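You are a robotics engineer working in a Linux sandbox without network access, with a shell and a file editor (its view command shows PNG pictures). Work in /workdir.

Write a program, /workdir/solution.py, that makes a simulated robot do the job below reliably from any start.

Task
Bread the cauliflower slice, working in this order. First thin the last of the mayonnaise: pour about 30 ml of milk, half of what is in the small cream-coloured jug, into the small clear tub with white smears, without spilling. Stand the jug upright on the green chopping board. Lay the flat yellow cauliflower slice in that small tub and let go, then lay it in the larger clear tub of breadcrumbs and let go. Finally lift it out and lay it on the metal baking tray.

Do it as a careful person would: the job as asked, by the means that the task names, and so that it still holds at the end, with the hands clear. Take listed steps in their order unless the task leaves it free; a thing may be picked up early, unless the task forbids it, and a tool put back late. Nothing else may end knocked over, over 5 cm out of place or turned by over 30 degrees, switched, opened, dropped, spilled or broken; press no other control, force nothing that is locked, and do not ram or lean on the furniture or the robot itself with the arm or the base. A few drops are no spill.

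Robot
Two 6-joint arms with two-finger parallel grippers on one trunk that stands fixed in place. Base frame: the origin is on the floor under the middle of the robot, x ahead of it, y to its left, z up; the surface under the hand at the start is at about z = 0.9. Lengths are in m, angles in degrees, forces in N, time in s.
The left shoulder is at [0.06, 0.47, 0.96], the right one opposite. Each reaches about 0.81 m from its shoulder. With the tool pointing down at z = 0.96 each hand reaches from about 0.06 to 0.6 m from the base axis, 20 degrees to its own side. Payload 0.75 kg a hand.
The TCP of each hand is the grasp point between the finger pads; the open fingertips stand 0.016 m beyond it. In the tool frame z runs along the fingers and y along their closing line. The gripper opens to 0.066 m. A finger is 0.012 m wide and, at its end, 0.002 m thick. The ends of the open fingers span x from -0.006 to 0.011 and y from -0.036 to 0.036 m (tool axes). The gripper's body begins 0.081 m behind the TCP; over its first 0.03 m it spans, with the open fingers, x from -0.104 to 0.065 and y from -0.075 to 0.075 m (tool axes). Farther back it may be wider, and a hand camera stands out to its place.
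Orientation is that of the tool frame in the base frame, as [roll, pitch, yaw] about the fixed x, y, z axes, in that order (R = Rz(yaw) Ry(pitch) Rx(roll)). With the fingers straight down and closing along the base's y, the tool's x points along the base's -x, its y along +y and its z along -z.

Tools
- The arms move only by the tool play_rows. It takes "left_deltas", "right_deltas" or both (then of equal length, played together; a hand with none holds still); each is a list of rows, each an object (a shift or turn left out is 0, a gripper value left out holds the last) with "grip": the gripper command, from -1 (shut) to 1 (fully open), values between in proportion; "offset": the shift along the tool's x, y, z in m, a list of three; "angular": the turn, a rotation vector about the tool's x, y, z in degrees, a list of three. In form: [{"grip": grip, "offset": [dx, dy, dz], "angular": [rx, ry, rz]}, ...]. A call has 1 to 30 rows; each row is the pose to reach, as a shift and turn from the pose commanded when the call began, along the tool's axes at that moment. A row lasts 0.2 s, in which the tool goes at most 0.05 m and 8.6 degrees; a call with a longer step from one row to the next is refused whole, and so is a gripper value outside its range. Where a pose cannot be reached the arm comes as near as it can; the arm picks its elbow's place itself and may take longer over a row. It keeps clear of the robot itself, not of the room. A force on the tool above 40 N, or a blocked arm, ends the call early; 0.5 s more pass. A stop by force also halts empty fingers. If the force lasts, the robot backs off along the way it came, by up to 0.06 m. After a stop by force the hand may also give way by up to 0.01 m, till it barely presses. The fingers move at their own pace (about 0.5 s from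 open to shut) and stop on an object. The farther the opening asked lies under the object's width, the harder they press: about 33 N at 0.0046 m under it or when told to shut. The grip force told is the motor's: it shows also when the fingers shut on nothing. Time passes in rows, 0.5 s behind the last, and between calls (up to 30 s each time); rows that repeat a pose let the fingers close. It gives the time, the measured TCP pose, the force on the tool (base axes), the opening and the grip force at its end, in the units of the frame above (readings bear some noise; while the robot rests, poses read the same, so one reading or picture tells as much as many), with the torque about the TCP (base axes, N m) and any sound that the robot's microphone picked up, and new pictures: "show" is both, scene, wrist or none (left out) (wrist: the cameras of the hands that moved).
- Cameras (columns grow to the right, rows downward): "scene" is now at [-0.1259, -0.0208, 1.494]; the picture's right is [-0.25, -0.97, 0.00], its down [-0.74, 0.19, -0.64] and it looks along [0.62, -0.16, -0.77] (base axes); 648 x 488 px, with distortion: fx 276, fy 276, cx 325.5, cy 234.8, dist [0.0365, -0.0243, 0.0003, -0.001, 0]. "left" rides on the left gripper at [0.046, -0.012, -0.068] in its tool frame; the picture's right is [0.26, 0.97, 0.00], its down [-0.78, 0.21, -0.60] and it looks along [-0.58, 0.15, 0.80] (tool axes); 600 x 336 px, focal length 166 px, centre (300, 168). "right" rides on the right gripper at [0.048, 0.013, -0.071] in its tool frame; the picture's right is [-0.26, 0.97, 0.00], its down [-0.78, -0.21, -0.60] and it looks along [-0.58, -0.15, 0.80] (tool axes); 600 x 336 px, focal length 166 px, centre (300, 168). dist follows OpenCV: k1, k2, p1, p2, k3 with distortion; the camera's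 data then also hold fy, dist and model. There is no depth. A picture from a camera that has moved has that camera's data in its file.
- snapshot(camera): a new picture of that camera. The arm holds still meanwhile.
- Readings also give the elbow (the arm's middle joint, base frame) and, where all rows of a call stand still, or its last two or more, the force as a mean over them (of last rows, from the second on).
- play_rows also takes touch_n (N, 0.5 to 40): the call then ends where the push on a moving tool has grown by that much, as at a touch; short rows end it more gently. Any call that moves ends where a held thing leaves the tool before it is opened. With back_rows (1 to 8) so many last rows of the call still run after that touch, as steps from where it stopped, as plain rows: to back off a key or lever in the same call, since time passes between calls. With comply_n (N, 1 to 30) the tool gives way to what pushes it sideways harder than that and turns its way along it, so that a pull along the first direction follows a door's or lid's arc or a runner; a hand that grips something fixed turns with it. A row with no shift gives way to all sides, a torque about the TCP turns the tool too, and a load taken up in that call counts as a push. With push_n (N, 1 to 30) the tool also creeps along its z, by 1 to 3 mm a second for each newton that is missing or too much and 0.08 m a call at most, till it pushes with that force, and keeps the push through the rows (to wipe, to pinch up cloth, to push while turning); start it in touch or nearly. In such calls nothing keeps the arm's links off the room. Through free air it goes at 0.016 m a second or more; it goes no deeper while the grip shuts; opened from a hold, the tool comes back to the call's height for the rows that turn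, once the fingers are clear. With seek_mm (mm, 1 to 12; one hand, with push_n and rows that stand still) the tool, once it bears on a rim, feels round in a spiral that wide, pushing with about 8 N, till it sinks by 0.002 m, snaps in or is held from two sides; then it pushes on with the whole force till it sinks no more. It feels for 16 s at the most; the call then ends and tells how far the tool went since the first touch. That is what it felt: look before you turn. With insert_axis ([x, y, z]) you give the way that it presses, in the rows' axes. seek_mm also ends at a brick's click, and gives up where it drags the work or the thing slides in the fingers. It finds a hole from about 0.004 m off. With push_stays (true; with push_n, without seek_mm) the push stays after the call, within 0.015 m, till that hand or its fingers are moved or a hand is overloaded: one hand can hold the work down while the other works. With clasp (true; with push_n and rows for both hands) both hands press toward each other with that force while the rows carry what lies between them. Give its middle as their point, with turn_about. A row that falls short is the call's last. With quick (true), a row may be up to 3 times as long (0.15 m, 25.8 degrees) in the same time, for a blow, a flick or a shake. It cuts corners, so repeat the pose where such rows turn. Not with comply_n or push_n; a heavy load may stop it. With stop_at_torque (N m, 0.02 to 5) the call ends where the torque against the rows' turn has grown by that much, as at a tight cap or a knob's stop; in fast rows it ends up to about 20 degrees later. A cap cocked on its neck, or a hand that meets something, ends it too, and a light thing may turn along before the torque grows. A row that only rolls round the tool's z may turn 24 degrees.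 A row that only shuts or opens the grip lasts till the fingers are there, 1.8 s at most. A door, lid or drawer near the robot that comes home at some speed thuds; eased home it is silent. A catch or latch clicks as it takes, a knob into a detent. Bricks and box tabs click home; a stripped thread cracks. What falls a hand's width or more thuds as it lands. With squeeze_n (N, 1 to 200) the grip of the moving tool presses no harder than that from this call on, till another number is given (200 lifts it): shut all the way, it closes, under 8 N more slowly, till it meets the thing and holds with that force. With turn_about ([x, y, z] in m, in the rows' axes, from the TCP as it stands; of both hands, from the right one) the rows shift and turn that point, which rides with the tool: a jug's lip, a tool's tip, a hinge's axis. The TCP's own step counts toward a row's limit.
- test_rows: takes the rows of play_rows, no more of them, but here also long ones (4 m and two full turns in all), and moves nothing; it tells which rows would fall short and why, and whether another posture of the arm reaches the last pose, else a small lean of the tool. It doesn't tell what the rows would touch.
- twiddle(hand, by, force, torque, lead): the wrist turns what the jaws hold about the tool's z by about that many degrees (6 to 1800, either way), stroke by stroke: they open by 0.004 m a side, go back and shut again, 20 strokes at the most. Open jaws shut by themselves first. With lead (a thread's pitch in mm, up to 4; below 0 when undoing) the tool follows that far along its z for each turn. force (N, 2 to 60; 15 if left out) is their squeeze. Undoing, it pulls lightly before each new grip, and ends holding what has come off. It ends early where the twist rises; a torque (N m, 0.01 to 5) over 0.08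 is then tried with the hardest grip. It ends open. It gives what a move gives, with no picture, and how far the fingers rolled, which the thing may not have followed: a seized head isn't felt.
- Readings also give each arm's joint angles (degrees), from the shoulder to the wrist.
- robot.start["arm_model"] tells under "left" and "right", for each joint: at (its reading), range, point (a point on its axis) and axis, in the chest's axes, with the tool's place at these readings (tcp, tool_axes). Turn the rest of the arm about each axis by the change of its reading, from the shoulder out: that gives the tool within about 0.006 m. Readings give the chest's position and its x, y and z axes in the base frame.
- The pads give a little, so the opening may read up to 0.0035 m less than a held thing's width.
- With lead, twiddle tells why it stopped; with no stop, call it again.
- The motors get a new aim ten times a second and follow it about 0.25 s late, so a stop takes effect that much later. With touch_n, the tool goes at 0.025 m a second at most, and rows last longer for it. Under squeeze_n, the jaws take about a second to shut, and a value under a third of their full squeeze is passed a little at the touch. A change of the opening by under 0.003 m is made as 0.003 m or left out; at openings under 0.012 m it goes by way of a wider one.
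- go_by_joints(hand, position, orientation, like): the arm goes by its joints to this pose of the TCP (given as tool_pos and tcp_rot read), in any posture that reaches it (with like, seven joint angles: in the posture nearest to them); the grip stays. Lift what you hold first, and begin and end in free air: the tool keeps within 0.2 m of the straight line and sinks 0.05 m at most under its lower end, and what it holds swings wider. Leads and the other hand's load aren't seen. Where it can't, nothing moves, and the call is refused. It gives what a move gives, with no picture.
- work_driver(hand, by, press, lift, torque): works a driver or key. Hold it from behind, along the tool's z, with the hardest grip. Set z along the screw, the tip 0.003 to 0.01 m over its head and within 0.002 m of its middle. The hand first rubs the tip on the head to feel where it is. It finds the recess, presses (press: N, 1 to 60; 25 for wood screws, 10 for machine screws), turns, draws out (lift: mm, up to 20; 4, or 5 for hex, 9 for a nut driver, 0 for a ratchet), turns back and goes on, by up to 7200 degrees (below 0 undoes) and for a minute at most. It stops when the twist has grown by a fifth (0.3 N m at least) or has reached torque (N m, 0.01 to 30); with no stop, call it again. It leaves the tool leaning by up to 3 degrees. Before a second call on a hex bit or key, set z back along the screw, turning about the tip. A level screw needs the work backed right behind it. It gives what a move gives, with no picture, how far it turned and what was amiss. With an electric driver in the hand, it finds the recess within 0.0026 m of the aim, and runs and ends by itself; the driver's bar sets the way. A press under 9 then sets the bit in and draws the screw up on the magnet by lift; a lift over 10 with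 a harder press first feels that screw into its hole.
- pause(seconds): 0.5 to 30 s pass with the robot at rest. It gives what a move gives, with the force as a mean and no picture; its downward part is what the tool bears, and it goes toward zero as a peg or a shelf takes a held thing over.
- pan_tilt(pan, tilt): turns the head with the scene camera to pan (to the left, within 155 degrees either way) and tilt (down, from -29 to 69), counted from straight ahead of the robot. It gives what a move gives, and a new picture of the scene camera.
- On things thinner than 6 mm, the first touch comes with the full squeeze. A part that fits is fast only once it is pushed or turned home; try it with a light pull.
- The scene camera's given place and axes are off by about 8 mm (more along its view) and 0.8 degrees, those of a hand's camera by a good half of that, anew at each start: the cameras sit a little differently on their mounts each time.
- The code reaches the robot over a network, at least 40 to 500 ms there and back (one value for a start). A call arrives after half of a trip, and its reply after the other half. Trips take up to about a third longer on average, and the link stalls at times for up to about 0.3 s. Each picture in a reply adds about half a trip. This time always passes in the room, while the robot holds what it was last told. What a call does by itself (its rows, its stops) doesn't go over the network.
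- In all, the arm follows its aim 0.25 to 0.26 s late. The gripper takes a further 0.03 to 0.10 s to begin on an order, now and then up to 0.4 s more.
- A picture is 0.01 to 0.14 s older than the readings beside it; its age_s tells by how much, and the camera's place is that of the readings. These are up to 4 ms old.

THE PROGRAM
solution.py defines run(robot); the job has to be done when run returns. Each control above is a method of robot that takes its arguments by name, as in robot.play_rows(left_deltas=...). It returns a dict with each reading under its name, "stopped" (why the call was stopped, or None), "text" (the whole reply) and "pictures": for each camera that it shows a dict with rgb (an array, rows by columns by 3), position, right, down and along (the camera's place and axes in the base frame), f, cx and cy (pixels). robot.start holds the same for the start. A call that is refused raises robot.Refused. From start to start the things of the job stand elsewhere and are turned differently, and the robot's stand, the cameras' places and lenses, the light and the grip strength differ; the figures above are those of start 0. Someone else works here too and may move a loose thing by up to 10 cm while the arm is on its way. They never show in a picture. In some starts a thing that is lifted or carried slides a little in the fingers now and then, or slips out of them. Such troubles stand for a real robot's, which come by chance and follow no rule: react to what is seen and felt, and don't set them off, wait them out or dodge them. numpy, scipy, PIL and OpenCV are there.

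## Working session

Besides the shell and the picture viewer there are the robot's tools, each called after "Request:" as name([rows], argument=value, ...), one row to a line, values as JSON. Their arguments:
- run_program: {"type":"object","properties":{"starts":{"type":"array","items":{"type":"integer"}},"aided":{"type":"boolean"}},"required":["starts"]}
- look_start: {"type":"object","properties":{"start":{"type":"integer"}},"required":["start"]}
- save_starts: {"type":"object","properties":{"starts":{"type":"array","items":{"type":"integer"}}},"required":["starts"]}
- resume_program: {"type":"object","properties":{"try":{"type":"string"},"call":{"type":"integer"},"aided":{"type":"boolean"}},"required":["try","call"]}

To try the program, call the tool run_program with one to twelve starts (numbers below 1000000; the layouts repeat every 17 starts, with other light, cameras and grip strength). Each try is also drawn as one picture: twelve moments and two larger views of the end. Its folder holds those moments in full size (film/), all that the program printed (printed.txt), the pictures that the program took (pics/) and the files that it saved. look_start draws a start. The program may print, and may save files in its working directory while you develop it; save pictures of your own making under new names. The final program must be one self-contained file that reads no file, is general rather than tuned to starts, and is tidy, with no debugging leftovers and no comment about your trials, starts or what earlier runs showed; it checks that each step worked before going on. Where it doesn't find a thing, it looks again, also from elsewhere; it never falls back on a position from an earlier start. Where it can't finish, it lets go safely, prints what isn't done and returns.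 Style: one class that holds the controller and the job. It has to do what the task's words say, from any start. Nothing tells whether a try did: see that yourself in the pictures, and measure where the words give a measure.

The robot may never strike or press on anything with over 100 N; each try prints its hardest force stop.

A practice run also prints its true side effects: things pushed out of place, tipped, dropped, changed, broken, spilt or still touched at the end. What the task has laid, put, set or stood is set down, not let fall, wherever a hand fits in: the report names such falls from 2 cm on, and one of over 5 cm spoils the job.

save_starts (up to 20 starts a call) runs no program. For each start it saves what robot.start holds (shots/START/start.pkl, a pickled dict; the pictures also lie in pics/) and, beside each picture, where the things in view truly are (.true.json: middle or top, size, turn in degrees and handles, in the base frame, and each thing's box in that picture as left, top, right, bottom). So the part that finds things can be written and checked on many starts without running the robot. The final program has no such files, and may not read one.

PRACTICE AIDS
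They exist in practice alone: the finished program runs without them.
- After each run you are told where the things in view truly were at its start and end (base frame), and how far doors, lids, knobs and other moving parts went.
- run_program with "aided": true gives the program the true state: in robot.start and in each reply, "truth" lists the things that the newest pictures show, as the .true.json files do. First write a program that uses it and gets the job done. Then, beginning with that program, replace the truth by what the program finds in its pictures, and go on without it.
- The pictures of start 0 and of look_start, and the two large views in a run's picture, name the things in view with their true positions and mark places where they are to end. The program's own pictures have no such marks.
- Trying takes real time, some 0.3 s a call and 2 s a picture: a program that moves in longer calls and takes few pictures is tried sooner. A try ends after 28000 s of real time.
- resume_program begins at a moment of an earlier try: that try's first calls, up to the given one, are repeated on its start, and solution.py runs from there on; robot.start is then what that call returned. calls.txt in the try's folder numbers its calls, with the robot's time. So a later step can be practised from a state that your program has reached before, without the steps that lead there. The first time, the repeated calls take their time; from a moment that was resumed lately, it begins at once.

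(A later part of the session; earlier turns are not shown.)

```bash
cd /workdir; cat p0.py
```

```text
"""Bread a cauliflower slice: thin the mayonnaise with milk, then dip, crumb and tray the slice.

The arm's readings are some degrees off, so arm and cameras are first calibrated against the speckle of
the counter. Things are found by fitting their known shapes to the pictures. A place is (x, y, yaw), a
pose is (position, rotation matrix); lengths are in m and angles in degrees unless noted.
"""
from contextlib import suppress
from itertools import product
from types import SimpleNamespace as Record

import cv2
import numpy as np
from scipy.interpolate import CubicSpline
from scipy.ndimage import (gaussian_filter1d, grey_closing, grey_opening, map_coordinates, maximum_filter,
                           maximum_filter1d, minimum_filter)
from scipy.optimize import least_squares
from scipy.spatial.transform import Rotation

COUNTER = 0.9
FRONT = 0.285                                   # the least x that the slice may be pushed to
UP = np.array([0.0, 0.0, 1.0])

OPEN, NARROW = 0.066, 0.02                      # the opening to grasp with, and to push with
LEAST_OPENING = {"jug": 0.05, "slice": 0.042}   # below it, the thing is not between the fingers
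GENTLE, FIRM = 7.5, 200                         # squeeze for the jug while upright, and while pouring
PAD = np.array([0.0025, 0, 0.003])              # where the jug's neck is held, in the tool's frame
PINCH = np.array([0.0025, 0, 0.01])             # where the slice is held

JOINTS = [0, 1, 3, 4, 5, 6]                     # which of the seven readings are the arm's joints
PARKED = np.array([-30, -20, 90, 0, 108, 0.0])
DOWNWARD = np.array([20, 70, 0, 90.0])          # the four middle joints with the tool pointing down
LOOKOUTS = np.array([[57, 22, 55, -4, 99, 46], [40, 6, 76, 0, 97, -30], [9, -4, 87, 2, 106, 9],
                     [48, 4, 75, 12, 92, -50], [25, 0, 85, 0, 100, 60], [70, 15, 65, 0, 100, 0.0]])

DOSE = 30                                       # ml
CLING = 2.5                                     # ml that stand behind the lip without running over
POUR_HEADING = 172                              # the jug's mouth faces the head's camera
TILT_STEP = 1.0
TILTS = np.array([55, 60, 64, 68, 70, 72, 74, 76, 78, 80, 82, 84, 86, 90, 100])
KEPT = np.array([166, 141, 119, 96.5, 86, 75.5, 65.5, 56, 46.5, 38, 30, 22.5, 16, 9.5, 1])  # ml at each tilt


# ---------------------------------------------------------------- geometry

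def unit(v):
    v = np.asarray(v, float)
    return v / np.maximum(np.linalg.norm(v, axis=-1, keepdims=True), 1e-12)


def turn(vector):
    """Rotation matrix of a rotation vector in radians."""
    return cv2.Rodrigues(np.asarray(vector, float))[0]


def turn_vector(matrix):
    return Rotation.from_matrix(matrix).as_rotvec()


def yawed(degrees):
    return turn(np.radians(degrees) * UP)


def wrap(degrees, period=360.0):
    return (degrees + period / 2) % period - period / 2


def heading(v):
    return float(np.degrees(np.arctan2(v[1], v[0])))


def tool_axes(azimuth, pitch):
    """Tool frame that points toward `azimuth`, `pitch` below the level, and closes level."""
    return yawed(azimuth) @ turn([0, np.radians(90 + pitch), 0])


def read_arm(start, hand):
    """An arm's joints and tool in the base frame."""
    model, chest = start["arm_model"][hand], np.array(start["chest axes"]).T
    origin = np.array(start["chest position"])
    return Record(zero=np.array(model["at"])[JOINTS], limits=np.array(model["range"])[JOINTS],
                  axes=unit(np.array(model["axis"])[JOINTS] @ chest.T),
                  points=np.array(model["point"])[JOINTS] @ chest.T + origin,
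                  tcp=chest @ model["tcp"] + origin,
                  frame=Rotation.from_matrix(chest @ np.array(model["tool_axes"]).T).as_matrix())


def forward(arm, q):
    """TCP, tool axes, and each joint's axis and point, at the joint angles q."""
    R, t = np.eye(3), np.zeros(3)
    axes, points = np.empty((6, 3)), np.empty((6, 3))
    for i in range(6):
        axes[i], points[i] = R @ arm.axes[i], R @ arm.points[i] + t
        R = R @ turn(arm.axes[i] * np.radians(q[i] - arm.zero[i]))
        t = points[i] - R @ arm.points[i]
    return R @ arm.tcp + t, R @ arm.frame, axes, points


def inverse(arm, p, R, q):
    """Joint angles near q that give the pose, and how far off it they stay."""
    q = np.array(q, float)
    for _ in range(40):
        tcp, frame, axes, points = forward(arm, q)
        error = np.r_[p - tcp, 0.2 * turn_vector(R @ frame.T)]
        if np.linalg.norm(error) < 3e-5:
            break
        J = np.r_[np.cross(axes, tcp - points).T, 0.2 * axes.T]
        step = np.degrees(np.linalg.solve(J.T @ J + 1e-5 * np.eye(6), J.T @ error))
        q = np.clip(q + step * min(1, 20 / np.abs(step).max()), *arm.limits.T)
    return q, np.linalg.norm(error)


# ---------------------------------------------------------------- cameras

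def camera(picture):
    """A picture with its camera's pose and lens, and a mask of the pixels that may be used."""
    axes = np.array([picture["right"], picture["down"], picture["along"]], float).T
    return Record(rgb=np.asarray(picture["rgb"]), p=np.array(picture["position"], float),
                  R=Rotation.from_matrix(axes).as_matrix(),
                  f=np.array([picture["f"], picture.get("fy", picture["f"])], float),
                  c=np.array([picture["cx"], picture["cy"]], float) - 0.5,
                  dist=np.array(picture.get("dist", np.zeros(5)), float),
                  free=np.ones(np.shape(picture["rgb"])[:2], np.float32))


def placed(cam, p, R):
    return Record(**{**vars(cam), "p": p, "R": R})


def nudged(cam, change):
    """The camera shifted and turned a little along its own axes."""
    return placed(cam, cam.p + cam.R @ change[:3], cam.R @ turn(change[3:6]))


def project(cam, points):
    local = (np.asarray(points, float) - cam.p) @ cam.R
    depth = np.maximum(local[..., 2], 1e-3)
    x, y = local[..., 0] / depth, local[..., 1] / depth
    if cam.dist.any():
        k1, k2, p1, p2, k3 = cam.dist
        r = np.minimum(x * x + y * y, 2.5)
        gain = 1 + r * (k1 + r * (k2 + r * k3))
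        x, y = (x * gain + 2 * p1 * x * y + p2 * (r + 2 * x * x),
                y * gain + 2 * p2 * x * y + p1 * (r + 2 * y * y))
    return np.stack([x, y], -1) * cam.f + cam.c


def on_level(cam, pixels, z):
    """Where the pixels' rays meet the level plane at height z."""
    flat = (np.asarray(pixels, float) - cam.c) / cam.f
    if cam.dist.any():
        flat = cv2.undistortPoints(flat.reshape(-1, 1, 2), np.eye(3), cam.dist).reshape(flat.shape)
    rays = np.concatenate([flat, np.ones(flat.shape[:-1] + (1,))], -1) @ cam.R.T
    return cam.p + rays * ((z - cam.p[2]) / rays[..., 2:])


def in_view(cam, pixels, margin=2):
    size = np.array(cam.rgb.shape[1::-1])
    return np.all((pixels > margin) & (pixels < size - 1 - margin), axis=-1)


def sample(image, pixels):
    return map_coordinates(image, [pixels[..., 1], pixels[..., 0]], order=1, mode="nearest")


def plan_view(cam, low, high, z, step):
    """The picture redrawn on a level grid (rows along x), what of it is seen, and the grid."""
    x, y = np.meshgrid(np.arange(low[0], high[0], step), np.arange(low[1], high[1], step),
                       indexing="ij")
    grid = np.stack([x, y, np.full_like(x, z)], -1)
    pixels = project(cam, grid).astype(np.float32)
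    rgb = cv2.remap(cam.rgb, pixels[..., 0], pixels[..., 1], cv2.INTER_LINEAR)
    return rgb.astype(np.float32), in_view(cam, pixels, 1) & (sample(cam.free, pixels) > 0.5), grid


def blur(image, sigma):
    return cv2.GaussianBlur(np.asarray(image, np.float32), (0, 0), sigma)


def grain(cam, low, high, step):
    """The counter's speckle in plan view, evened out in contrast."""
    rgb, seen, grid = plan_view(cam, low, high, COUNTER, step)
    light = np.log(rgb.mean(2) + 10)
    speckle = blur(light, 0.0016 / step) - blur(light, 0.005 / step)
    speckle /= np.sqrt(blur(speckle ** 2, 0.008 / step) + 0.012 ** 2)
    smooth = blur(rgb, 0.003 / step)
    seen &= (smooth.mean(2) > 45) & (np.ptp(smooth, axis=2) < 0.28 * smooth.max(2))
    seen &= np.linalg.norm(grid - cam.p, axis=-1) < 3 * (cam.p[2] - COUNTER)
    return (speckle * seen).astype(np.float32), seen, grid


def match_counter(cam, scene, reach):
    """Pixels of the hand's and of the scene camera that show the same spots of the counter."""
    step, half = 0.0015, 14
    radius = int(reach / step)
    size = 1.6 * (cam.p[2] - COUNTER) + reach + 0.03
    ours, seen, grid = grain(cam, cam.p - size, cam.p + size, step)
    theirs = grain(scene, cam.p - size, cam.p + size, step)[0]
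    whole = cv2.blur(seen.astype(np.float32), (2 * half + 1,) * 2) > 0.85
    edge, pairs = half + radius, []
    for i in range(edge, len(ours) - edge, 14):
        for j in range(edge, ours.shape[1] - edge, 14):
            if not whole[i, j]:
                continue
            fit = cv2.matchTemplate(theirs[i - edge:i + edge + 1, j - edge:j + edge + 1],
                                    ours[i - half:i + half + 1, j - half:j + half + 1], cv2.TM_CCORR)
            a, b = np.unravel_index(fit.argmax(), fit.shape)
            if fit[a, b] > 0.33 * (2 * half + 1) ** 2 and 0 < min(a, b) and max(a, b) < 2 * radius:
                shift = np.array([a + summit(fit[a - 1:a + 2, b]), b + summit(fit[a, b - 1:b + 2]), radius])
                pairs.append([grid[i, j], grid[i, j] + (shift - radius) * step])
    if len(pairs) < 12:
        return None
    pairs = np.array(pairs)
    agree = cv2.findHomography(pairs[:, 0, :2] * 1000, pairs[:, 1, :2] * 1000, cv2.RANSAC, 1.2)[1]
    if agree is None or agree.sum() < 12:
        return None
    pairs = pairs[agree.ravel() > 0]
    pairs = pairs[::len(pairs) // 80 + 1]
    return project(cam, pairs[:, 0]), project(scene, pairs[:, 1])


def summit(three):
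    """Offset of a parabola's top from the middle of three values."""
    return 0.5 * (three[0] - three[2]) / min(three[0] - 2 * three[1] + three[2], -1e-9)


def outward(cam, points, normals):
    """Pixels of outline points, and the directions in the picture across the outline."""
    local = (points - cam.p) @ cam.R
    across = normals @ cam.R
    across = across - local * ((across * local).sum(-1) / (local * local).sum(-1))[..., None]
    return project(cam, points), unit(across[..., :2])


def find_edges(image, pixels, across, reach):
    """The steepest fall of the image near each pixel along `across`: its place and height."""
    offsets = np.arange(-reach - 0.75, reach + 0.76, 0.25)
    values = sample(image, pixels[:, None] + offsets[:, None] * across[:, None])
    fall = values[:, :-6] - values[:, 6:]
    best = (fall * (1 - 0.3 * (offsets[3:-3] / reach) ** 2)).argmax(1)
    return pixels + offsets[best + 3, None] * across, fall[np.arange(len(best)), best]


# ---------------------------------------------------------------- shapes

# Corners of one finger and of the gripper's body, in the tool's frame.
FINGER = np.array([[-0.0023, 0, 0.016], [0.0073, 0, 0.016], [0.0073, 0.003, 0.016], [0.0145, 0.0165, -0.018],
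                   [0.018, 0.034, -0.036], [0.02, 0.04, -0.05], [-0.027, 0.04, -0.066],
                   [-0.027, 0.006, -0.05]])
HAND = np.array([[-0.104, 0.075, -0.081], [0.065, 0.075, -0.081], [0.02, 0.073, -0.05],
                 [0.015, 0.047, -0.018]])


def finger_flanks(poses, opening):
    """Points along the outer edges of both fingers in these tool poses."""
    edge = np.linspace(FINGER[2:5], FINGER[3:6], 8).reshape(-1, 3) + [0, opening / 2, 0]
    return np.vstack([p + edge * [x, y, 1] @ R.T for (p, R), x, y in product(poses, (1, -1), (1, -1))])


def finger_outline(opening):
    """Points of both fingertips' outline as the hand's camera sees it, with inward normals."""
    points, normals = [], []
    for side in (1, -1):
        y = side * opening / 2
        edges = [([-0.0034, y + side * 0.0003, 0.013], [-0.0184, y + side * 0.0044, -0.029], 12),
                 ([-0.0007, y, 0.016], [0.0057, y, 0.016], 5),
                 ([0.0077, y + side * 0.0037, 0.014], [0.0124, y + side * 0.0126, -0.008], 10)]
        for start, end, count in edges:
            inward = np.cross(np.subtract(end, start), np.subtract(start, [0.05, 0.013, -0.071]))
            inward *= np.sign(inward @ (np.array([0.001, y + side * 0.002, 0.006]) - start))
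            points.append(np.linspace(start, end, count))
            normals.append(np.tile(unit(inward), (count, 1)))
    return np.vstack(points), np.vstack(normals)


# The jug's frame has its origin under the middle of the foot and x toward the handle.
JUG_HEIGHTS = np.array([0, 0.008, 0.02, 0.028, 0.035, 0.042, 0.05, 0.062, 0.072, 0.082, 0.091, 0.1])
JUG_RADII = np.array([272, 304, 341, 364, 376, 373, 356, 328, 305, 294, 300, 308]) * 1e-4
JUG_WALL = np.c_[JUG_RADII, 0 * JUG_RADII, JUG_HEIGHTS]
JUG_NECK = np.array([0, 0, 0.083])
SPOUT = 0.0077
HANDLE = np.array([[0.0353, 0.0826], [0.0466, 0.0868], [0.0624, 0.0824], [0.0712, 0.0704],
                   [0.0705, 0.0567], [0.059, 0.0393], [0.0438, 0.0295]])
HANDLE_BAR = np.array([0.0038, 0.0073])


def jug_radius(z, angle=0.0):
    """Outer radius of the jug at height z; the handle is at angle 0, the spout opposite."""
    spout = np.exp(-(wrap(np.degrees(angle) + 180) / 20) ** 2) * np.clip((z - 0.076) / 0.024, 0, 1)
    return np.interp(z, JUG_HEIGHTS, JUG_RADII) + SPOUT * spout


def jug_outline(eye):
    """Points of the jug's outline as seen from `eye`, and their normals, all in the jug's frame."""
    def surface(z, a):
        return np.stack([jug_radius(z, a) * np.cos(a), jug_radius(z, a) * np.sin(a), z + 0 * a], -1)

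    z = np.linspace(0.004, 0.096, 20)
    slope = (jug_radius(z + 0.004) - jug_radius(z - 0.004)) / 0.008
    half = np.arccos(np.clip((jug_radius(z) + slope * (eye[2] - z)) / np.hypot(*eye[:2]), -1, 1))
    points, normals = [], []
    for a in np.arctan2(eye[1], eye[0]) + np.array([half, -half]):
        points.append(surface(z, a))
        normals.append(np.c_[np.cos(a), np.sin(a), -slope])
    a = np.linspace(0, 2 * np.pi, 32, endpoint=False)
    for level, side in ((0.0, -1), (0.1, 1)):
        ring = surface(level, a)
        normal = np.cross(surface(level, a + 0.05) - surface(level, a - 0.05), ring - eye)
        points.append(ring)
        normals.append(normal * np.sign((normal * (unit(ring * [1, 1, 0]) + side * UP)).sum(1))[:, None])
    curve = CubicSpline(np.linspace(0, 1, len(HANDLE)), np.insert(HANDLE, 1, 0, axis=1))
    share = np.linspace(0.03, 0.97, 22)
    middle, along = curve(share), unit(curve(share, 1))
    normal = unit(np.cross(along, middle - eye))
    bar = HANDLE_BAR[[0, 1, 0]]
    for side in (1, -1):
        points.append(middle + side * bar * unit(bar * normal))
        normals.append(side * normal)
    return np.vstack(points), unit(np.vstack(normals))


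def against_body(eye, points):
    """Which points of the jug have its body before or behind them."""
    line = points[:, None] + np.linspace(-0.1, 0.1, 51)[:, None] * unit(eye - points)[:, None]
    z, radius = line[..., 2], np.linalg.norm(line[..., :2], axis=-1)
    return ((np.abs(z - 0.05) < 0.0495) & (radius < jug_radius(z) - 0.001)).any(1)


def edge_profiles(cam, pixels, across, offsets):
    """How much each pixel, shifted by the offsets along `across`, looks like a plain thing's edge."""
    image = cam.rgb.astype(np.float32)
    rows = pixels[:, None] + offsets[:, None] * across[:, None]
    values = sum(cv2.remap(image, (rows + t * across[:, None, ::-1] * [1, -1]).astype(np.float32), None,
                           cv2.INTER_LINEAR) for t in (-1.5, 0, 1.5)) / 3
    fall = -gaussian_filter1d(values, 2.5, axis=1, order=1, mode="nearest") * 10
    size = np.linalg.norm(fall, axis=2) * np.where(fall.sum(2) > 0, 1, 0.6)
    return size / (maximum_filter1d(size, 13, axis=1) + 0.08 * (values.mean(2) + 30))


def fit_jug(cams, pose_of, guess, spread, reaches=(10, 5, 3)):
    """Fit the parameters of pose_of to the jug's outline; gives them and how well it fits (0 to 1)."""
    def outline(cam, x):
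        p, R = pose_of(x)
        points, normals = jug_outline((cam.p - p) @ R)
        return outward(cam, points @ R.T + p, normals @ R.T) + (points,)

    x, random = np.array(guess, float), np.random.default_rng(0)
    for reach in reaches:
        offsets = np.arange(-reach, reach + 0.1, 0.25)
        profiles, slopes = [], []
        for cam in cams:
            pixels, across, points = outline(cam, x)
            p, R = pose_of(x)
            clear = in_view(cam, pixels, 3) & (sample(cam.free, pixels) > 0.5)
            eye = (cam.p - p) @ R
            clear &= ~against_body(eye, points) & (np.linalg.norm(points - eye, axis=1) > 0.045)
            moved = np.array([outline(cam, x + 0.01 * change)[0] - pixels for change in np.diag(spread)])
            slopes.append((moved * across).sum(2).T[clear] * 100)
            profiles.append(edge_profiles(cam, pixels, across, offsets)[clear])
        profiles, slopes = np.vstack(profiles), np.vstack(slopes)
        if len(slopes) < 20:
            return x, 0.0
        soft = gaussian_filter1d(profiles, 0.4 * reach, axis=1)
        soft[:, [0, -1]] = soft.mean()

        def score(shifts, table=soft, caution=0.25):
            columns = np.clip(np.round((shifts @ slopes.T + reach) * 4).astype(int), 0, len(offsets) - 1)
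            return (table[np.arange(len(slopes)), columns].sum(-1)
                    - caution * ((shifts + (x - guess) / spread) ** 2).sum(-1))

        cover = np.linalg.inv(slopes.T @ slopes / len(slopes) / (0.3 * reach) ** 2 + np.eye(len(x)))
        shifts = random.multivariate_normal(0 * x, cover, 3000) * random.random((3000, 1)) * 1.5
        shifts = shifts[np.argsort(-score(shifts))[:24]]
        for size in np.geomspace(0.4, 0.03, 14):
            steps = random.multivariate_normal(0 * x, cover, (24, 20)) * size * (np.arange(20) > 0)[:, None]
            shifts += steps[np.arange(24), score(shifts[:, None] + steps).argmax(1)]
        best = shifts[score(shifts).argmax()]
        x = x + best * spread
    return x, score(best, profiles, 0) / len(slopes)


def standing(x, z=COUNTER):
    """Pose of an upright thing from x, y, yaw and, where given, an error of height."""
    return np.array([x[0], x[1], z + sum(x[3:])]), yawed(x[2])
```

View /workdir/runs/064_start164/film.png

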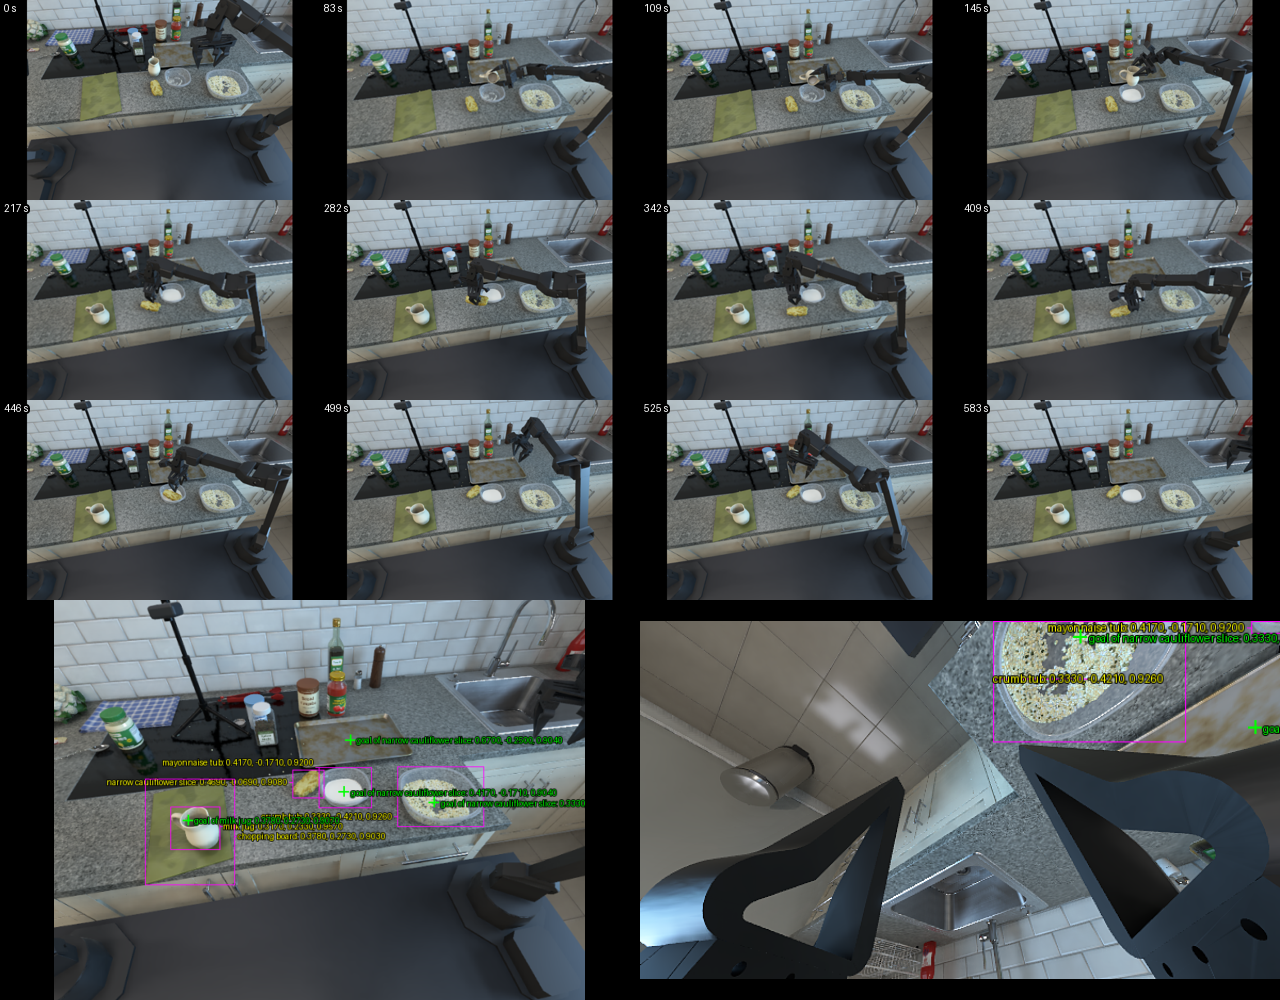

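```bash
cd /workdir; python fin.py && wc -l solution.py && cp solution.py final_c.py && for f in p0 p0b p1 p2 p3; do cp $f.py ${f}_c.py; done; python -m py_compile solution.py && echo ok; grep -n "note\|truth\|print(" solution.py; awk 'length>112' solution.py | head; diff final_b.py solution.py
```

```text
1445 lines
1444 solution.py
ok
5:pose is (position, rotation matrix); lengths are in m and angles in degrees unless noted.
1436:                print(f"Not done, as {mishap}:", "; ".join(list(steps)[number:]))
1440:            print(f"The hand is not clear, as {mishap}")
7a8
> from itertools import product
18a20
> FRONT = 0.285                                   # the least x that the slice may be pushed to
21c23
< OPEN = 0.066
---
> OPEN, NARROW = 0.066, 0.02                      # the opening to grasp with, and to push with
250a253,258
> def finger_flanks(poses, opening):
>     """Points along the outer edges of both fingers in these tool poses."""
>     edge = np.linspace(FINGER[2:5], FINGER[3:6], 8).reshape(-1, 3) + [0, opening / 2, 0]
>     return np.vstack([p + edge * [x, y, 1] @ R.T for (p, R), x, y in product(poses, (1, -1), (1, -1))])
> 
> 
382a391
> JUG = Record(size=(0.045, 0.038), power=2, z=COUNTER + 0.107)
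388a398
> OBSTACLES = {"jug": JUG, "small tub": SMALL_TUB, "crumb tub": CRUMB_TUB, "board": BOARD, "tray": TRAY}
1176a1187,1232
>     def start_on(self, way):
>         """Bring the hand to the pose from which it looks down this way."""
>         if np.linalg.norm(self.pose()[0] - way.view[0]) > 0.08 or self.trace([way.view]) is None:
>             self.rise()
>             inward = unit((self.shoulder - way.view[0]) * [1, 1, 0])
>             self.swing(self.solve(way.view[0] + 0.05 * (UP + inward), way.view[1], way.posture))
>         self.move(way.view)
> 
>     def clearance(self, points):
>         """How far the points stay clear of the things that stand on the counter."""
>         return min(np.maximum(outside(shape, self.places[name], points), points[:, 2] - shape.z).min()
>                    for name, shape in OBSTACLES.items() if name in self.places)
> 
>     def has_room(self, place, leans):
>         """Whether a slice at this place would lie free on the counter, with room for a pinch."""
>         middle, axes = standing(place)
>         if self.clearance(middle + np.outer([-0.03, 0.03], axes[:, 0])) < 0.025:
>             return False
>         way = self.way_to_slice(place, leans)
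>         return way is not None and self.clearance(finger_flanks([way.pinch], OPEN)) > 0.008
> 
>     def push_slice_clear(self, place, leans):
>         """Push a slice along its length till the fingers have room beside it. Gives where that is."""
>         axes = yawed(place[2])
>         pushes = [(length, along) for length in np.arange(0.03, 0.15, 0.01)
>                   for along in (axes[:, 0], -axes[:, 0])
>                   if place[0] + length * along[0] >= min(place[0], FRONT)
>                   and self.has_room(place + length * along, leans)]
>         for aside, (length, along) in product((0, 0.007, -0.007, 0.013, -0.013, 0.019, -0.019), pushes[:6]):
>             way = self.way_to_slice(place - 0.08 * along + aside * axes[:, 1], leans)
>             if way is None:
>                 continue
>             p, R = way.pinch
>             stroke = [(p + 0.003 * UP + s * along, R) for s in np.linspace(0, length + 0.015, 6)]
>             leave = [(p + length * along + height * UP, R) for height in (0.006, 0.06)]
>             if self.clearance(finger_flanks(stroke, NARROW)) > 0.002 and \
>                     self.trace(stroke + leave, way.posture) is not None:
>                 self.start_on(way)
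>                 self.grip(NARROW, rows=3)
>                 self.move(way.above, step=0.012, within=0.002)
>                 self.move(stroke[0], stroke[-1], step=0.005, free=False)
>                 self.move(*leave, step=0.007)
>                 self.grip(OPEN, rows=3)
>                 return place + length * along
>         raise RuntimeError("the fingers have no room beside the slice")
> 
1218,1222c1274
<             if np.linalg.norm(self.pose()[0] - way.view[0]) > 0.08 or self.trace([way.view]) is None:
<                 self.rise()
<                 inward = unit((self.shoulder - way.view[0]) * [1, 1, 0])
<                 self.swing(self.solve(way.view[0] + 0.05 * (UP + inward), way.view[1], way.posture))
<             self.move(way.view)
---
>             self.start_on(way)
1225a1278,1280
>                 continue
>             if floor == COUNTER and self.clearance(finger_flanks([way.pinch], OPEN)) < 0.002:
>                 place = self.push_slice_clear(place, leans)
```

Request:
run_program(starts=[168,169,170,171,172,173,174,175,176,177,178,179])

```text
start 168: the program ran to its end; ended at 339 s after 194 calls; force stops 0; side effects: none; picture: runs/065_start168/film.png
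truly, at the start (base frame, m): milk jug middle [0.518, -0.04, 0.95], turned 0.0 degrees; mayonnaise tub middle [0.421, -0.179, 0.92], turned 171.0 degrees; chopping board top [0.373, 0.325, 0.907], turned -164.0 degrees; narrow cauliflower slice middle [0.283, 0.017, 0.908], turned 148.0 degrees; mayo tub top [0.421, -0.179, 0.904], turned 171.0 degrees; crumb tub top [0.373, -0.466, 0.904], turned 91.0 degrees; tray top [0.67, -0.25, 0.904], turned -90.0 degrees; chopping board middle [0.373, 0.325, 0.903], turned -164.0 degrees; crumb tub middle [0.373, -0.466, 0.926], turned 91.0 degrees; top right drawer unit drawer middle [0.459, -0.4, 0.781], slid to 0.0 (shut 0.0, open 0.475)
truly, at the end (base frame, m): milk jug middle [0.304, 0.258, 0.957], turned 64.0 degrees; mayonnaise tub middle [0.416, -0.179, 0.92], turned 170.0 degrees; chopping board top [0.373, 0.325, 0.907], turned -164.0 degrees; narrow cauliflower slice middle [0.625, -0.355, 0.912], turned 10.0 degrees; mayo tub top [0.416, -0.179, 0.904], turned 170.0 degrees; crumb tub top [0.373, -0.465, 0.904], turned 91.0 degrees; tray top [0.67, -0.25, 0.904], turned -90.0 degrees; crumb tub middle [0.373, -0.465, 0.926], turned 91.0 degrees; chopping board middle [0.373, 0.325, 0.903], turned -164.0 degrees; kitchen scale tare button middle [0.534, 0.855, 0.919], slid to -0.0 (shut 0.0, open 0.002)
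truly, parts that move: top right drawer unit drawer slides from 0 (shut) to 475 (open) mm: 0 at the start, 0 to 0 on the way, 0 at the end; kitchen scale tare button slides from 0 (shut) to 2 (open) mm: -0 at the start, -0 to -0 on the way, -0 at the end; second right drawer unit drawer slides from 0 (shut) to 475 (open) mm: 0 at the start, 0 to 0 on the way, 0 at the end; right base cupboard door turns from 0 (shut) to 108 (open) degrees: 0 at the start, 0 to 0 on the way, 0 at the end

start 169: the program ran to its end; ended at 339 s after 200 calls; force stops 0; side effects: none; picture: runs/065_start169/film.png
truly, at the start (base frame, m): milk jug middle [0.518, -0.09, 0.95], turned 0.0 degrees; mayonnaise tub middle [0.376, -0.236, 0.92], turned -10.0 degrees; chopping board top [0.403, 0.25, 0.907], turned 99.0 degrees; narrow cauliflower slice middle [0.388, -0.055, 0.908], turned -74.0 degrees; mayo tub top [0.376, -0.236, 0.904], turned -10.0 degrees; crumb tub top [0.354, -0.568, 0.904], turned -91.0 degrees; tray top [0.67, -0.3, 0.904], turned -90.0 degrees; chopping board middle [0.403, 0.25, 0.903], turned 99.0 degrees; crumb tub middle [0.354, -0.568, 0.926], turned -91.0 degrees; top right drawer unit drawer middle [0.459, -0.45, 0.781], slid to 0.0 (shut 0.0, open 0.475); baking tray middle [0.67, -0.3, 0.909], turned -90.0 degrees
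truly, at the end (base frame, m): milk jug middle [0.375, 0.193, 0.957], turned 69.0 degrees; mayonnaise tub middle [0.374, -0.239, 0.92], turned -10.0 degrees; chopping board top [0.403, 0.25, 0.907], turned 99.0 degrees; narrow cauliflower slice middle [0.624, -0.408, 0.912], turned -175.0 degrees; mayo tub top [0.374, -0.239, 0.904], turned -10.0 degrees; crumb tub top [0.354, -0.569, 0.904], turned -91.0 degrees; tray top [0.67, -0.3, 0.904], turned -90.0 degrees; crumb tub middle [0.354, -0.569, 0.926], turned -91.0 degrees; top right drawer unit drawer middle [0.459, -0.45, 0.781], slid to 0.0 (shut 0.0, open 0.475)
truly, parts that move: top right drawer unit drawer slides from 0 (shut) to 475 (open) mm: 0 at the start, 0 to 0 on the way, 0 at the end; second right drawer unit drawer slides from 0 (shut) to 475 (open) mm: 0 at the start, 0 to 0 on the way, 0 at the end; right base cupboard door turns from 0 (shut) to 108 (open) degrees: 0 at the start, 0 to 0 on the way, 0 at the end

start 170: the program ran to its end; ended at 285 s after 185 calls; force stops 0; side effects: none; picture: runs/065_start170/film.png
truly, at the start (base frame, m): milk jug middle [0.518, -0.04, 0.95], turned 0.0 degrees; mayonnaise tub middle [0.42, -0.17, 0.92], turned -90.0 degrees; chopping board top [0.388, 0.211, 0.907], turned 16.0 degrees; narrow cauliflower slice middle [0.3, -0.01, 0.908], turned 67.0 degrees; mayo tub top [0.42, -0.17, 0.904], turned -90.0 degrees; crumb tub top [0.336, -0.48, 0.904], turned -87.0 degrees; tray top [0.67, -0.25, 0.904], turned -90.0 degrees; crumb tub middle [0.336, -0.48, 0.926], turned -87.0 degrees; chopping board middle [0.388, 0.211, 0.903], turned 16.0 degrees; top right drawer unit drawer middle [0.459, -0.4, 0.781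], slid to 0.0 (shut 0.0, open 0.475)
truly, at the end (base frame, m): milk jug middle [0.319, 0.229, 0.957], turned 74.0 degrees; mayonnaise tub middle [0.417, -0.171, 0.92], turned -91.0 degrees; chopping board top [0.388, 0.211, 0.907], turned 16.0 degrees; narrow cauliflower slice middle [0.62, -0.355, 0.912], turned 7.0 degrees; mayo tub top [0.417, -0.171, 0.904], turned -91.0 degrees; crumb tub top [0.336, -0.481, 0.904], turned -87.0 degrees; tray top [0.67, -0.25, 0.904], turned -90.0 degrees; crumb tub middle [0.336, -0.481, 0.926], turned -87.0 degrees
truly, parts that move: top right drawer unit drawer slides from 0 (shut) to 475 (open) mm: 0 at the start, 0 to 0 on the way, 0 at the end; second right drawer unit drawer slides from 0 (shut) to 475 (open) mm: 0 at the start, 0 to 0 on the way, 0 at the end; right base cupboard door turns from 0 (shut) to 108 (open) degrees: 0 at the start, 0 to 0 on the way, 0 at the end

start 171: the program ran to its end; ended at 378 s after 219 calls; force stops 0; side effects: none; picture: runs/065_start171/film.png
truly, at the start (base frame, m): milk jug middle [0.518, -0.09, 0.95], turned 0.0 degrees; mayonnaise tub middle [0.388, -0.246, 0.92], turned -84.0 degrees; chopping board top [0.404, 0.243, 0.907], turned -79.0 degrees; narrow cauliflower slice middle [0.386, -0.063, 0.908], turned -120.0 degrees; mayo tub top [0.388, -0.246, 0.904], turned -84.0 degrees; crumb tub top [0.362, -0.522, 0.904], turned -123.0 degrees; tray top [0.67, -0.3, 0.904], turned -90.0 degrees; crumb tub middle [0.362, -0.522, 0.926], turned -123.0 degrees; chopping board middle [0.404, 0.243, 0.903], turned -79.0 degrees; top right drawer unit drawer middle [0.459, -0.45, 0.781], slid to 0.0 (shut 0.0, open 0.475); baking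 tray middle [0.67, -0.3, 0.909], turned -90.0 degrees
truly, at the end (base frame, m): milk jug middle [0.398, 0.184, 0.957], turned 69.0 degrees; mayonnaise tub middle [0.386, -0.248, 0.92], turned -84.0 degrees; chopping board top [0.404, 0.243, 0.907], turned -79.0 degrees; narrow cauliflower slice middle [0.617, -0.405, 0.912], turned -175.0 degrees; mayo tub top [0.386, -0.248, 0.904], turned -84.0 degrees; crumb tub top [0.363, -0.524, 0.904], turned -123.0 degrees; tray top [0.67, -0.3, 0.904], turned -90.0 degrees; crumb tub middle [0.363, -0.524, 0.926], turned -123.0 degrees; top right drawer unit drawer middle [0.459, -0.45, 0.781], slid to 0.0 (shut 0.0, open 0.475)
truly, parts that move: top right drawer unit drawer slides from 0 (shut) to 475 (open) mm: 0 at the start, 0 to 0 on the way, 0 at the end; kitchen scale tare button slides from 0 (shut) to 2 (open) mm: -0 at the start, -0 to -0 on the way, -0 at the end; second right drawer unit drawer slides from 0 (shut) to 475 (open) mm: 0 at the start, 0 to 0 on the way, 0 at the end; right base cupboard door turns from 0 (shut) to 108 (open) degrees: 0 at the start, 0 to 0 on the way, 0 at the end

start 172: the program ran to its end; ended at 414 s after 194 calls; force stops 0; side effects: none; picture: runs/065_start172/film.png
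truly, at the start (base frame, m): milk jug middle [0.518, -0.14, 0.95], turned 0.0 degrees; mayonnaise tub middle [0.42, -0.27, 0.92], turned -90.0 degrees; chopping board top [0.42, 0.222, 0.907], turned -140.0 degrees; narrow cauliflower slice middle [0.354, -0.041, 0.908], turned -116.0 degrees; mayo tub top [0.42, -0.27, 0.904], turned -90.0 degrees; crumb tub top [0.323, -0.532, 0.904], turned 1.0 degrees; tray top [0.67, -0.35, 0.904], turned -90.0 degrees; crumb tub middle [0.323, -0.532, 0.926], turned 1.0 degrees; chopping board middle [0.42, 0.222, 0.903], turned -140.0 degrees; kitchen scale tare button middle [0.534, 0.755, 0.919], slid to -0.0 (shut 0.0, open 0.002)
truly, at the end (base frame, m): milk jug middle [0.384, 0.202, 0.957], turned 57.0 degrees; mayonnaise tub middle [0.419, -0.272, 0.92], turned -89.0 degrees; chopping board top [0.42, 0.222, 0.907], turned -140.0 degrees; narrow cauliflower slice middle [0.621, -0.456, 0.912], turned -178.0 degrees; mayo tub top [0.419, -0.272, 0.904], turned -89.0 degrees; crumb tub top [0.324, -0.532, 0.904], turned 2.0 degrees; tray top [0.67, -0.35, 0.904], turned -90.0 degrees; crumb tub middle [0.324, -0.532, 0.926], turned 2.0 degrees; kitchen scale tare button middle [0.534, 0.755, 0.919], slid to -0.0 (shut 0.0, open 0.002); top right drawer unit drawer middle [0.459, -0.5, 0.781], slid to 0.0 (shut 0.0, open 0.475)
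truly, parts that move: kitchen scale tare button slides from 0 (shut) to 2 (open) mm: -0 at the start, -0 to -0 on the way, -0 at the end; top right drawer unit drawer slides from 0 (shut) to 475 (open) mm: 0 at the start, 0 to 0 on the way, 0 at the end; second right drawer unit drawer slides from 0 (shut) to 475 (open) mm: 0 at the start, 0 to 0 on the way, 0 at the end; right base cupboard door turns from 0 (shut) to 108 (open) degrees: 0 at the start, 0 to 0 on the way, 0 at the end

start 173: the program ran to its end; ended at 358 s after 196 calls; force stops 0; side effects: none; picture: runs/065_start173/film.png
truly, at the start (base frame, m): milk jug middle [0.518, -0.04, 0.95], turned 0.0 degrees; mayonnaise tub middle [0.301, -0.177, 0.92], turned 111.0 degrees; chopping board top [0.348, 0.293, 0.907], turned 178.0 degrees; narrow cauliflower slice middle [0.278, 0.003, 0.908], turned -2.0 degrees; mayo tub top [0.301, -0.177, 0.904], turned 111.0 degrees; crumb tub top [0.354, -0.407, 0.904], turned -88.0 degrees; tray top [0.67, -0.25, 0.904], turned -90.0 degrees; crumb tub middle [0.354, -0.407, 0.926], turned -88.0 degrees; chopping board middle [0.348, 0.293, 0.903], turned 178.0 degrees; top right drawer unit drawer middle [0.459, -0.4, 0.781], slid to 0.0 (shut 0.0, open 0.475)
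truly, at the end (base frame, m): milk jug middle [0.255, 0.248, 0.957], turned 69.0 degrees; mayonnaise tub middle [0.298, -0.177, 0.92], turned 110.0 degrees; chopping board top [0.348, 0.293, 0.907], turned 178.0 degrees; narrow cauliflower slice middle [0.62, -0.353, 0.912], turned 11.0 degrees; mayo tub top [0.298, -0.177, 0.904], turned 110.0 degrees; crumb tub top [0.352, -0.405, 0.904], turned -87.0 degrees; tray top [0.67, -0.25, 0.904], turned -90.0 degrees; crumb tub middle [0.352, -0.405, 0.926], turned -87.0 degrees; chopping board middle [0.348, 0.293, 0.903], turned 178.0 degrees
truly, parts that move: top right drawer unit drawer slides from 0 (shut) to 475 (open) mm: 0 at the start, 0 to 0 on the way, 0 at the end; kitchen scale tare button slides from 0 (shut) to 2 (open) mm: -0 at the start, -0 to -0 on the way, -0 at the end; second right drawer unit drawer slides from 0 (shut) to 475 (open) mm: 0 at the start, 0 to 0 on the way, 0 at the end; right base cupboard door turns from 0 (shut) to 108 (open) degrees: 0 at the start, 0 to 0 on the way, 0 at the end

start 174: the program ran to its end; ended at 321 s after 202 calls; force stops 0; side effects: none; picture: runs/065_start174/film.png
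truly, at the start (base frame, m): milk jug middle [0.518, -0.04, 0.95], turned 0.0 degrees; mayonnaise tub middle [0.42, -0.17, 0.92], turned -90.0 degrees; chopping board top [0.401, 0.266, 0.907], turned 33.0 degrees; narrow cauliflower slice middle [0.356, 0.004, 0.908], turned 146.0 degrees; mayo tub top [0.42, -0.17, 0.904], turned -90.0 degrees; crumb tub top [0.343, -0.407, 0.904], turned 80.0 degrees; tray top [0.67, -0.25, 0.904], turned -90.0 degrees; crumb tub middle [0.343, -0.407, 0.926], turned 80.0 degrees; chopping board middle [0.401, 0.266, 0.903], turned 33.0 degrees; top right drawer unit drawer middle [0.459, -0.4, 0.781], slid to 0.0 (shut 0.0, open 0.475); baking tray middle [0.67, -0.25, 0.909], turned -90.0 degrees
truly, at the end (base frame, m): milk jug middle [0.358, 0.223, 0.957], turned 67.0 degrees; mayonnaise tub middle [0.415, -0.167, 0.92], turned -90.0 degrees; chopping board top [0.401, 0.266, 0.907], turned 33.0 degrees; narrow cauliflower slice middle [0.63, -0.359, 0.912], turned 8.0 degrees; mayo tub top [0.415, -0.167, 0.904], turned -90.0 degrees; crumb tub top [0.346, -0.408, 0.904], turned 80.0 degrees; tray top [0.67, -0.25, 0.904], turned -90.0 degrees; crumb tub middle [0.346, -0.408, 0.926], turned 80.0 degrees; chopping board middle [0.401, 0.266, 0.903], turned 33.0 degrees
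truly, parts that move: top right drawer unit drawer slides from 0 (shut) to 475 (open) mm: 0 at the start, 0 to 0 on the way, 0 at the end; kitchen scale tare button slides from 0 (shut) to 2 (open) mm: -0 at the start, -0 to -0 on the way, -0 at the end; second right drawer unit drawer slides from 0 (shut) to 475 (open) mm: 0 at the start, 0 to 0 on the way, 0 at the end; right base cupboard door turns from 0 (shut) to 108 (open) degrees: 0 at the start, 0 to 0 on the way, 0 at the end

start 175: the program ran to its end; ended at 325 s after 126 calls; force stops 0; side effects: milk jug tipped; spilled 54 ml or g; milk jug was dropped, not set down; something was spilt; picture: runs/065_start175/film.png
truly, at the start (base frame, m): milk jug middle [0.568, -0.14, 0.95], turned 0.0 degrees; mayonnaise tub middle [0.419, -0.281, 0.92], turned 177.0 degrees; chopping board top [0.403, 0.205, 0.907], turned 82.0 degrees; narrow cauliflower slice middle [0.338, -0.113, 0.908], turned -108.0 degrees; mayo tub top [0.419, -0.281, 0.904], turned 177.0 degrees; crumb tub top [0.383, -0.527, 0.904], turned -1.0 degrees; tray top [0.72, -0.35, 0.904], turned -90.0 degrees; crumb tub middle [0.383, -0.527, 0.926], turned -1.0 degrees; chopping board middle [0.403, 0.205, 0.903], turned 82.0 degrees; top right drawer unit drawer middle [0.509, -0.5, 0.781], slid to 0.0 (shut 0.0, open 0.475)
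truly, at the end (base frame, m): milk jug middle [0.651, -0.085, 0.929], turned -74.0 degrees; mayonnaise tub middle [0.419, -0.281, 0.92], turned 177.0 degrees; chopping board top [0.403, 0.205, 0.907], turned 82.0 degrees; narrow cauliflower slice middle [0.338, -0.113, 0.908], turned -108.0 degrees; mayo tub top [0.419, -0.281, 0.904], turned 177.0 degrees; crumb tub top [0.383, -0.527, 0.904], turned -1.0 degrees; tray top [0.72, -0.351, 0.904], turned -90.0 degrees; crumb tub middle [0.383, -0.527, 0.926], turned -1.0 degrees
truly, parts that move: top right drawer unit drawer slides from 0 (shut) to 475 (open) mm: 0 at the start, 0 to 0 on the way, 0 at the end
Not done, as the jug is nowhere to be seen: pour the milk into the small tub; stand the jug on the board; lay the slice in the small tub; lay the slice in the breadcrumbs; lay the slice on the tray

start 176: the program ran to its end; ended at 300 s after 192 calls; force stops 0; side effects: none; picture: runs/065_start176/film.png
truly, at the start (base frame, m): milk jug middle [0.518, -0.19, 0.95], turned 0.0 degrees; mayonnaise tub middle [0.353, -0.295, 0.92], turned 177.0 degrees; chopping board top [0.397, 0.147, 0.907], turned 65.0 degrees; narrow cauliflower slice middle [0.271, -0.118, 0.908], turned -70.0 degrees; mayo tub top [0.353, -0.295, 0.904], turned 177.0 degrees; crumb tub top [0.36, -0.551, 0.904], turned -121.0 degrees; tray top [0.67, -0.4, 0.904], turned -90.0 degrees; crumb tub middle [0.36, -0.551, 0.926], turned -121.0 degrees; baking tray middle [0.67, -0.4, 0.909], turned -90.0 degrees; top right drawer unit drawer middle [0.459, -0.55, 0.781], slid to 0.0 (shut 0.0, open 0.475); kitchen scale tare button middle [0.534, 0.705, 0.919], slid to -0.0 (shut 0.0, open 0.002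); chopping board middle [0.397, 0.147, 0.903], turned 65.0 degrees
truly, at the end (base frame, m): milk jug middle [0.425, 0.164, 0.957], turned 62.0 degrees; mayonnaise tub middle [0.353, -0.295, 0.92], turned 177.0 degrees; chopping board top [0.397, 0.147, 0.907], turned 65.0 degrees; narrow cauliflower slice middle [0.628, -0.465, 0.912], turned 179.0 degrees; mayo tub top [0.353, -0.295, 0.904], turned 177.0 degrees; crumb tub top [0.362, -0.553, 0.904], turned -121.0 degrees; tray top [0.67, -0.4, 0.904], turned -90.0 degrees; crumb tub middle [0.362, -0.553, 0.926], turned -121.0 degrees; kitchen scale tare button middle [0.534, 0.705, 0.919], slid to -0.0 (shut 0.0, open 0.002); top right drawer unit drawer middle [0.459, -0.55, 0.781], slid to 0.0 (shut 0.0, open 0.475); top left drawer unit drawer middle [0.457, 0.7, 0.78], slid to 0.0 (shut 0.0, open 0.475)
truly, parts that move: top right drawer unit drawer slides from 0 (shut) to 475 (open) mm: 0 at the start, 0 to 0 on the way, 0 at the end; kitchen scale tare button slides from 0 (shut) to 2 (open) mm: -0 at the start, -0 to -0 on the way, -0 at the end; top left drawer unit drawer slides from 0 (shut) to 475 (open) mm: 0 at the start, 0 to 0 on the way, 0 at the end; second right drawer unit drawer slides from 0 (shut) to 475 (open) mm: 0 at the start, 0 to 0 on the way, 0 at the end; right base cupboard door turns from 0 (shut) to 108 (open) degrees: 0 at the start, 0 to 0 on the way, 0 at the end

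start 177: the program ran to its end; ended at 470 s after 252 calls; force stops 0; side effects: slice was dropped, not set down; narrow cauliflower slice was let fall 5 cm into its place; picture: runs/065_start177/film.png
truly, at the start (base frame, m): milk jug middle [0.568, -0.14, 0.95], turned 0.0 degrees; mayonnaise tub middle [0.376, -0.294, 0.92], turned 179.0 degrees; chopping board top [0.441, 0.23, 0.907], turned 162.0 degrees; narrow cauliflower slice middle [0.36, -0.097, 0.908], turned 66.0 degrees; mayo tub top [0.376, -0.294, 0.904], turned 179.0 degrees; crumb tub top [0.381, -0.521, 0.904], turned 9.0 degrees; tray top [0.72, -0.35, 0.904], turned -90.0 degrees; crumb tub middle [0.381, -0.521, 0.926], turned 9.0 degrees; chopping board middle [0.441, 0.23, 0.903], turned 162.0 degrees
truly, at the end (base frame, m): milk jug middle [0.338, 0.213, 0.957], turned 69.0 degrees; mayonnaise tub middle [0.373, -0.293, 0.92], turned 179.0 degrees; narrow cauliflower slice middle [0.672, -0.459, 0.912], turned -3.0 degrees; mayo tub top [0.373, -0.293, 0.904], turned 179.0 degrees; crumb tub top [0.381, -0.521, 0.904], turned 9.0 degrees; tray top [0.72, -0.35, 0.904], turned -90.0 degrees; crumb tub middle [0.381, -0.521, 0.926], turned 9.0 degrees; kitchen scale tare button middle [0.584, 0.755, 0.919], slid to -0.0 (shut 0.0, open 0.002)
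truly, parts that move: kitchen scale tare button slides from 0 (shut) to 2 (open) mm: -0 at the start, -0 to -0 on the way, -0 at the end; top right drawer unit drawer slides from 0 (shut) to 475 (open) mm: 0 at the start, 0 to 0 on the way, 0 at the end; second right drawer unit drawer slides from 0 (shut) to 475 (open) mm: 0 at the start, 0 to 0 on the way, 0 at the end; right base cupboard door turns from 0 (shut) to 108 (open) degrees: 0 at the start, 0 to 0 on the way, 0 at the end; third right drawer unit drawer slides from 0 (shut) to 475 (open) mm: 0 at the start, 0 to 0 on the way, 0 at the end

start 178: the program ran to its end; ended at 334 s after 202 calls; force stops 0; side effects: none; picture: runs/065_start178/film.png
truly, at the start (base frame, m): milk jug middle [0.568, -0.09, 0.95], turned 0.0 degrees; mayonnaise tub middle [0.496, -0.221, 0.92], turned -180.0 degrees; chopping board top [0.438, 0.248, 0.907], turned -155.0 degrees; narrow cauliflower slice middle [0.33, -0.052, 0.908], turned -93.0 degrees; mayo tub top [0.496, -0.221, 0.904], turned -180.0 degrees; crumb tub top [0.402, -0.524, 0.904], turned -94.0 degrees; tray top [0.72, -0.3, 0.904], turned -90.0 degrees; chopping board middle [0.438, 0.248, 0.903], turned -155.0 degrees; crumb tub middle [0.402, -0.524, 0.926], turned -94.0 degrees
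truly, at the end (base frame, m): milk jug middle [0.394, 0.196, 0.957], turned 57.0 degrees; mayonnaise tub middle [0.497, -0.222, 0.92], turned -180.0 degrees; chopping board top [0.438, 0.248, 0.907], turned -155.0 degrees; narrow cauliflower slice middle [0.673, -0.406, 0.912], turned -175.0 degrees; mayo tub top [0.497, -0.222, 0.904], turned -180.0 degrees; crumb tub top [0.404, -0.523, 0.904], turned -94.0 degrees; tray top [0.72, -0.3, 0.904], turned -90.0 degrees; crumb tub middle [0.404, -0.523, 0.926], turned -94.0 degrees
truly, parts that move: top right drawer unit drawer slides from 0 (shut) to 475 (open) mm: 0 at the start, 0 to 0 on the way, 0 at the end; second right drawer unit drawer slides from 0 (shut) to 475 (open) mm: 0 at the start, 0 to 0 on the way, 0 at the end; right base cupboard door turns from 0 (shut) to 108 (open) degrees: 0 at the start, 0 to 0 on the way, 0 at the end; third right drawer unit drawer slides from 0 (shut) to 475 (open) mm: 0 at the start, 0 to 0 on the way, 0 at the end

start 179: the program ran to its end; ended at 402 s after 223 calls; force stops 0; side effects: none; picture: runs/065_start179/film.png
truly, at the start (base frame, m): milk jug middle [0.518, -0.14, 0.95], turned 0.0 degrees; mayonnaise tub middle [0.424, -0.279, 0.92], turned 173.0 degrees; chopping board top [0.488, 0.159, 0.907], turned 2.0 degrees; narrow cauliflower slice middle [0.283, -0.084, 0.908], turned -25.0 degrees; mayo tub top [0.424, -0.279, 0.904], turned 173.0 degrees; crumb tub top [0.332, -0.525, 0.904], turned 173.0 degrees; tray top [0.67, -0.35, 0.904], turned -90.0 degrees; crumb tub middle [0.332, -0.525, 0.926], turned 173.0 degrees; top right drawer unit drawer middle [0.459, -0.5, 0.781], slid to 0.0 (shut 0.0, open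 0.475); baking tray middle [0.67, -0.35, 0.909], turned -90.0 degrees; chopping board middle [0.488, 0.159, 0.903], turned 2.0 degrees
truly, at the end (base frame, m): milk jug middle [0.42, 0.128, 0.957], turned 65.0 degrees; mayonnaise tub middle [0.422, -0.28, 0.92], turned 173.0 degrees; chopping board top [0.488, 0.159, 0.907], turned 2.0 degrees; narrow cauliflower slice middle [0.618, -0.462, 0.912], turned -3.0 degrees; mayo tub top [0.422, -0.28, 0.904], turned 173.0 degrees; crumb tub top [0.332, -0.525, 0.904], turned 173.0 degrees; tray top [0.67, -0.35, 0.904], turned -90.0 degrees; crumb tub middle [0.332, -0.525, 0.926], turned 173.0 degrees; kitchen scale tare button middle [0.534, 0.755, 0.919], slid to -0.0 (shut 0.0, open 0.002); top right drawer unit drawer middle [0.459, -0.5, 0.781], slid to 0.0 (shut 0.0, open 0.475)
truly, parts that move: top right drawer unit drawer slides from 0 (shut) to 475 (open) mm: 0 at the start, 0 to 0 on the way, 0 at the end; kitchen scale tare button slides from 0 (shut) to 2 (open) mm: -0 at the start, -0 to -0 on the way, -0 at the end; second right drawer unit drawer slides from 0 (shut) to 475 (open) mm: 0 at the start, 0 to 0 on the way, 0 at the end; right base cupboard door turns from 0 (shut) to 108 (open) degrees: 0 at the start, 0 to 0 on the way, 0 at the end
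```

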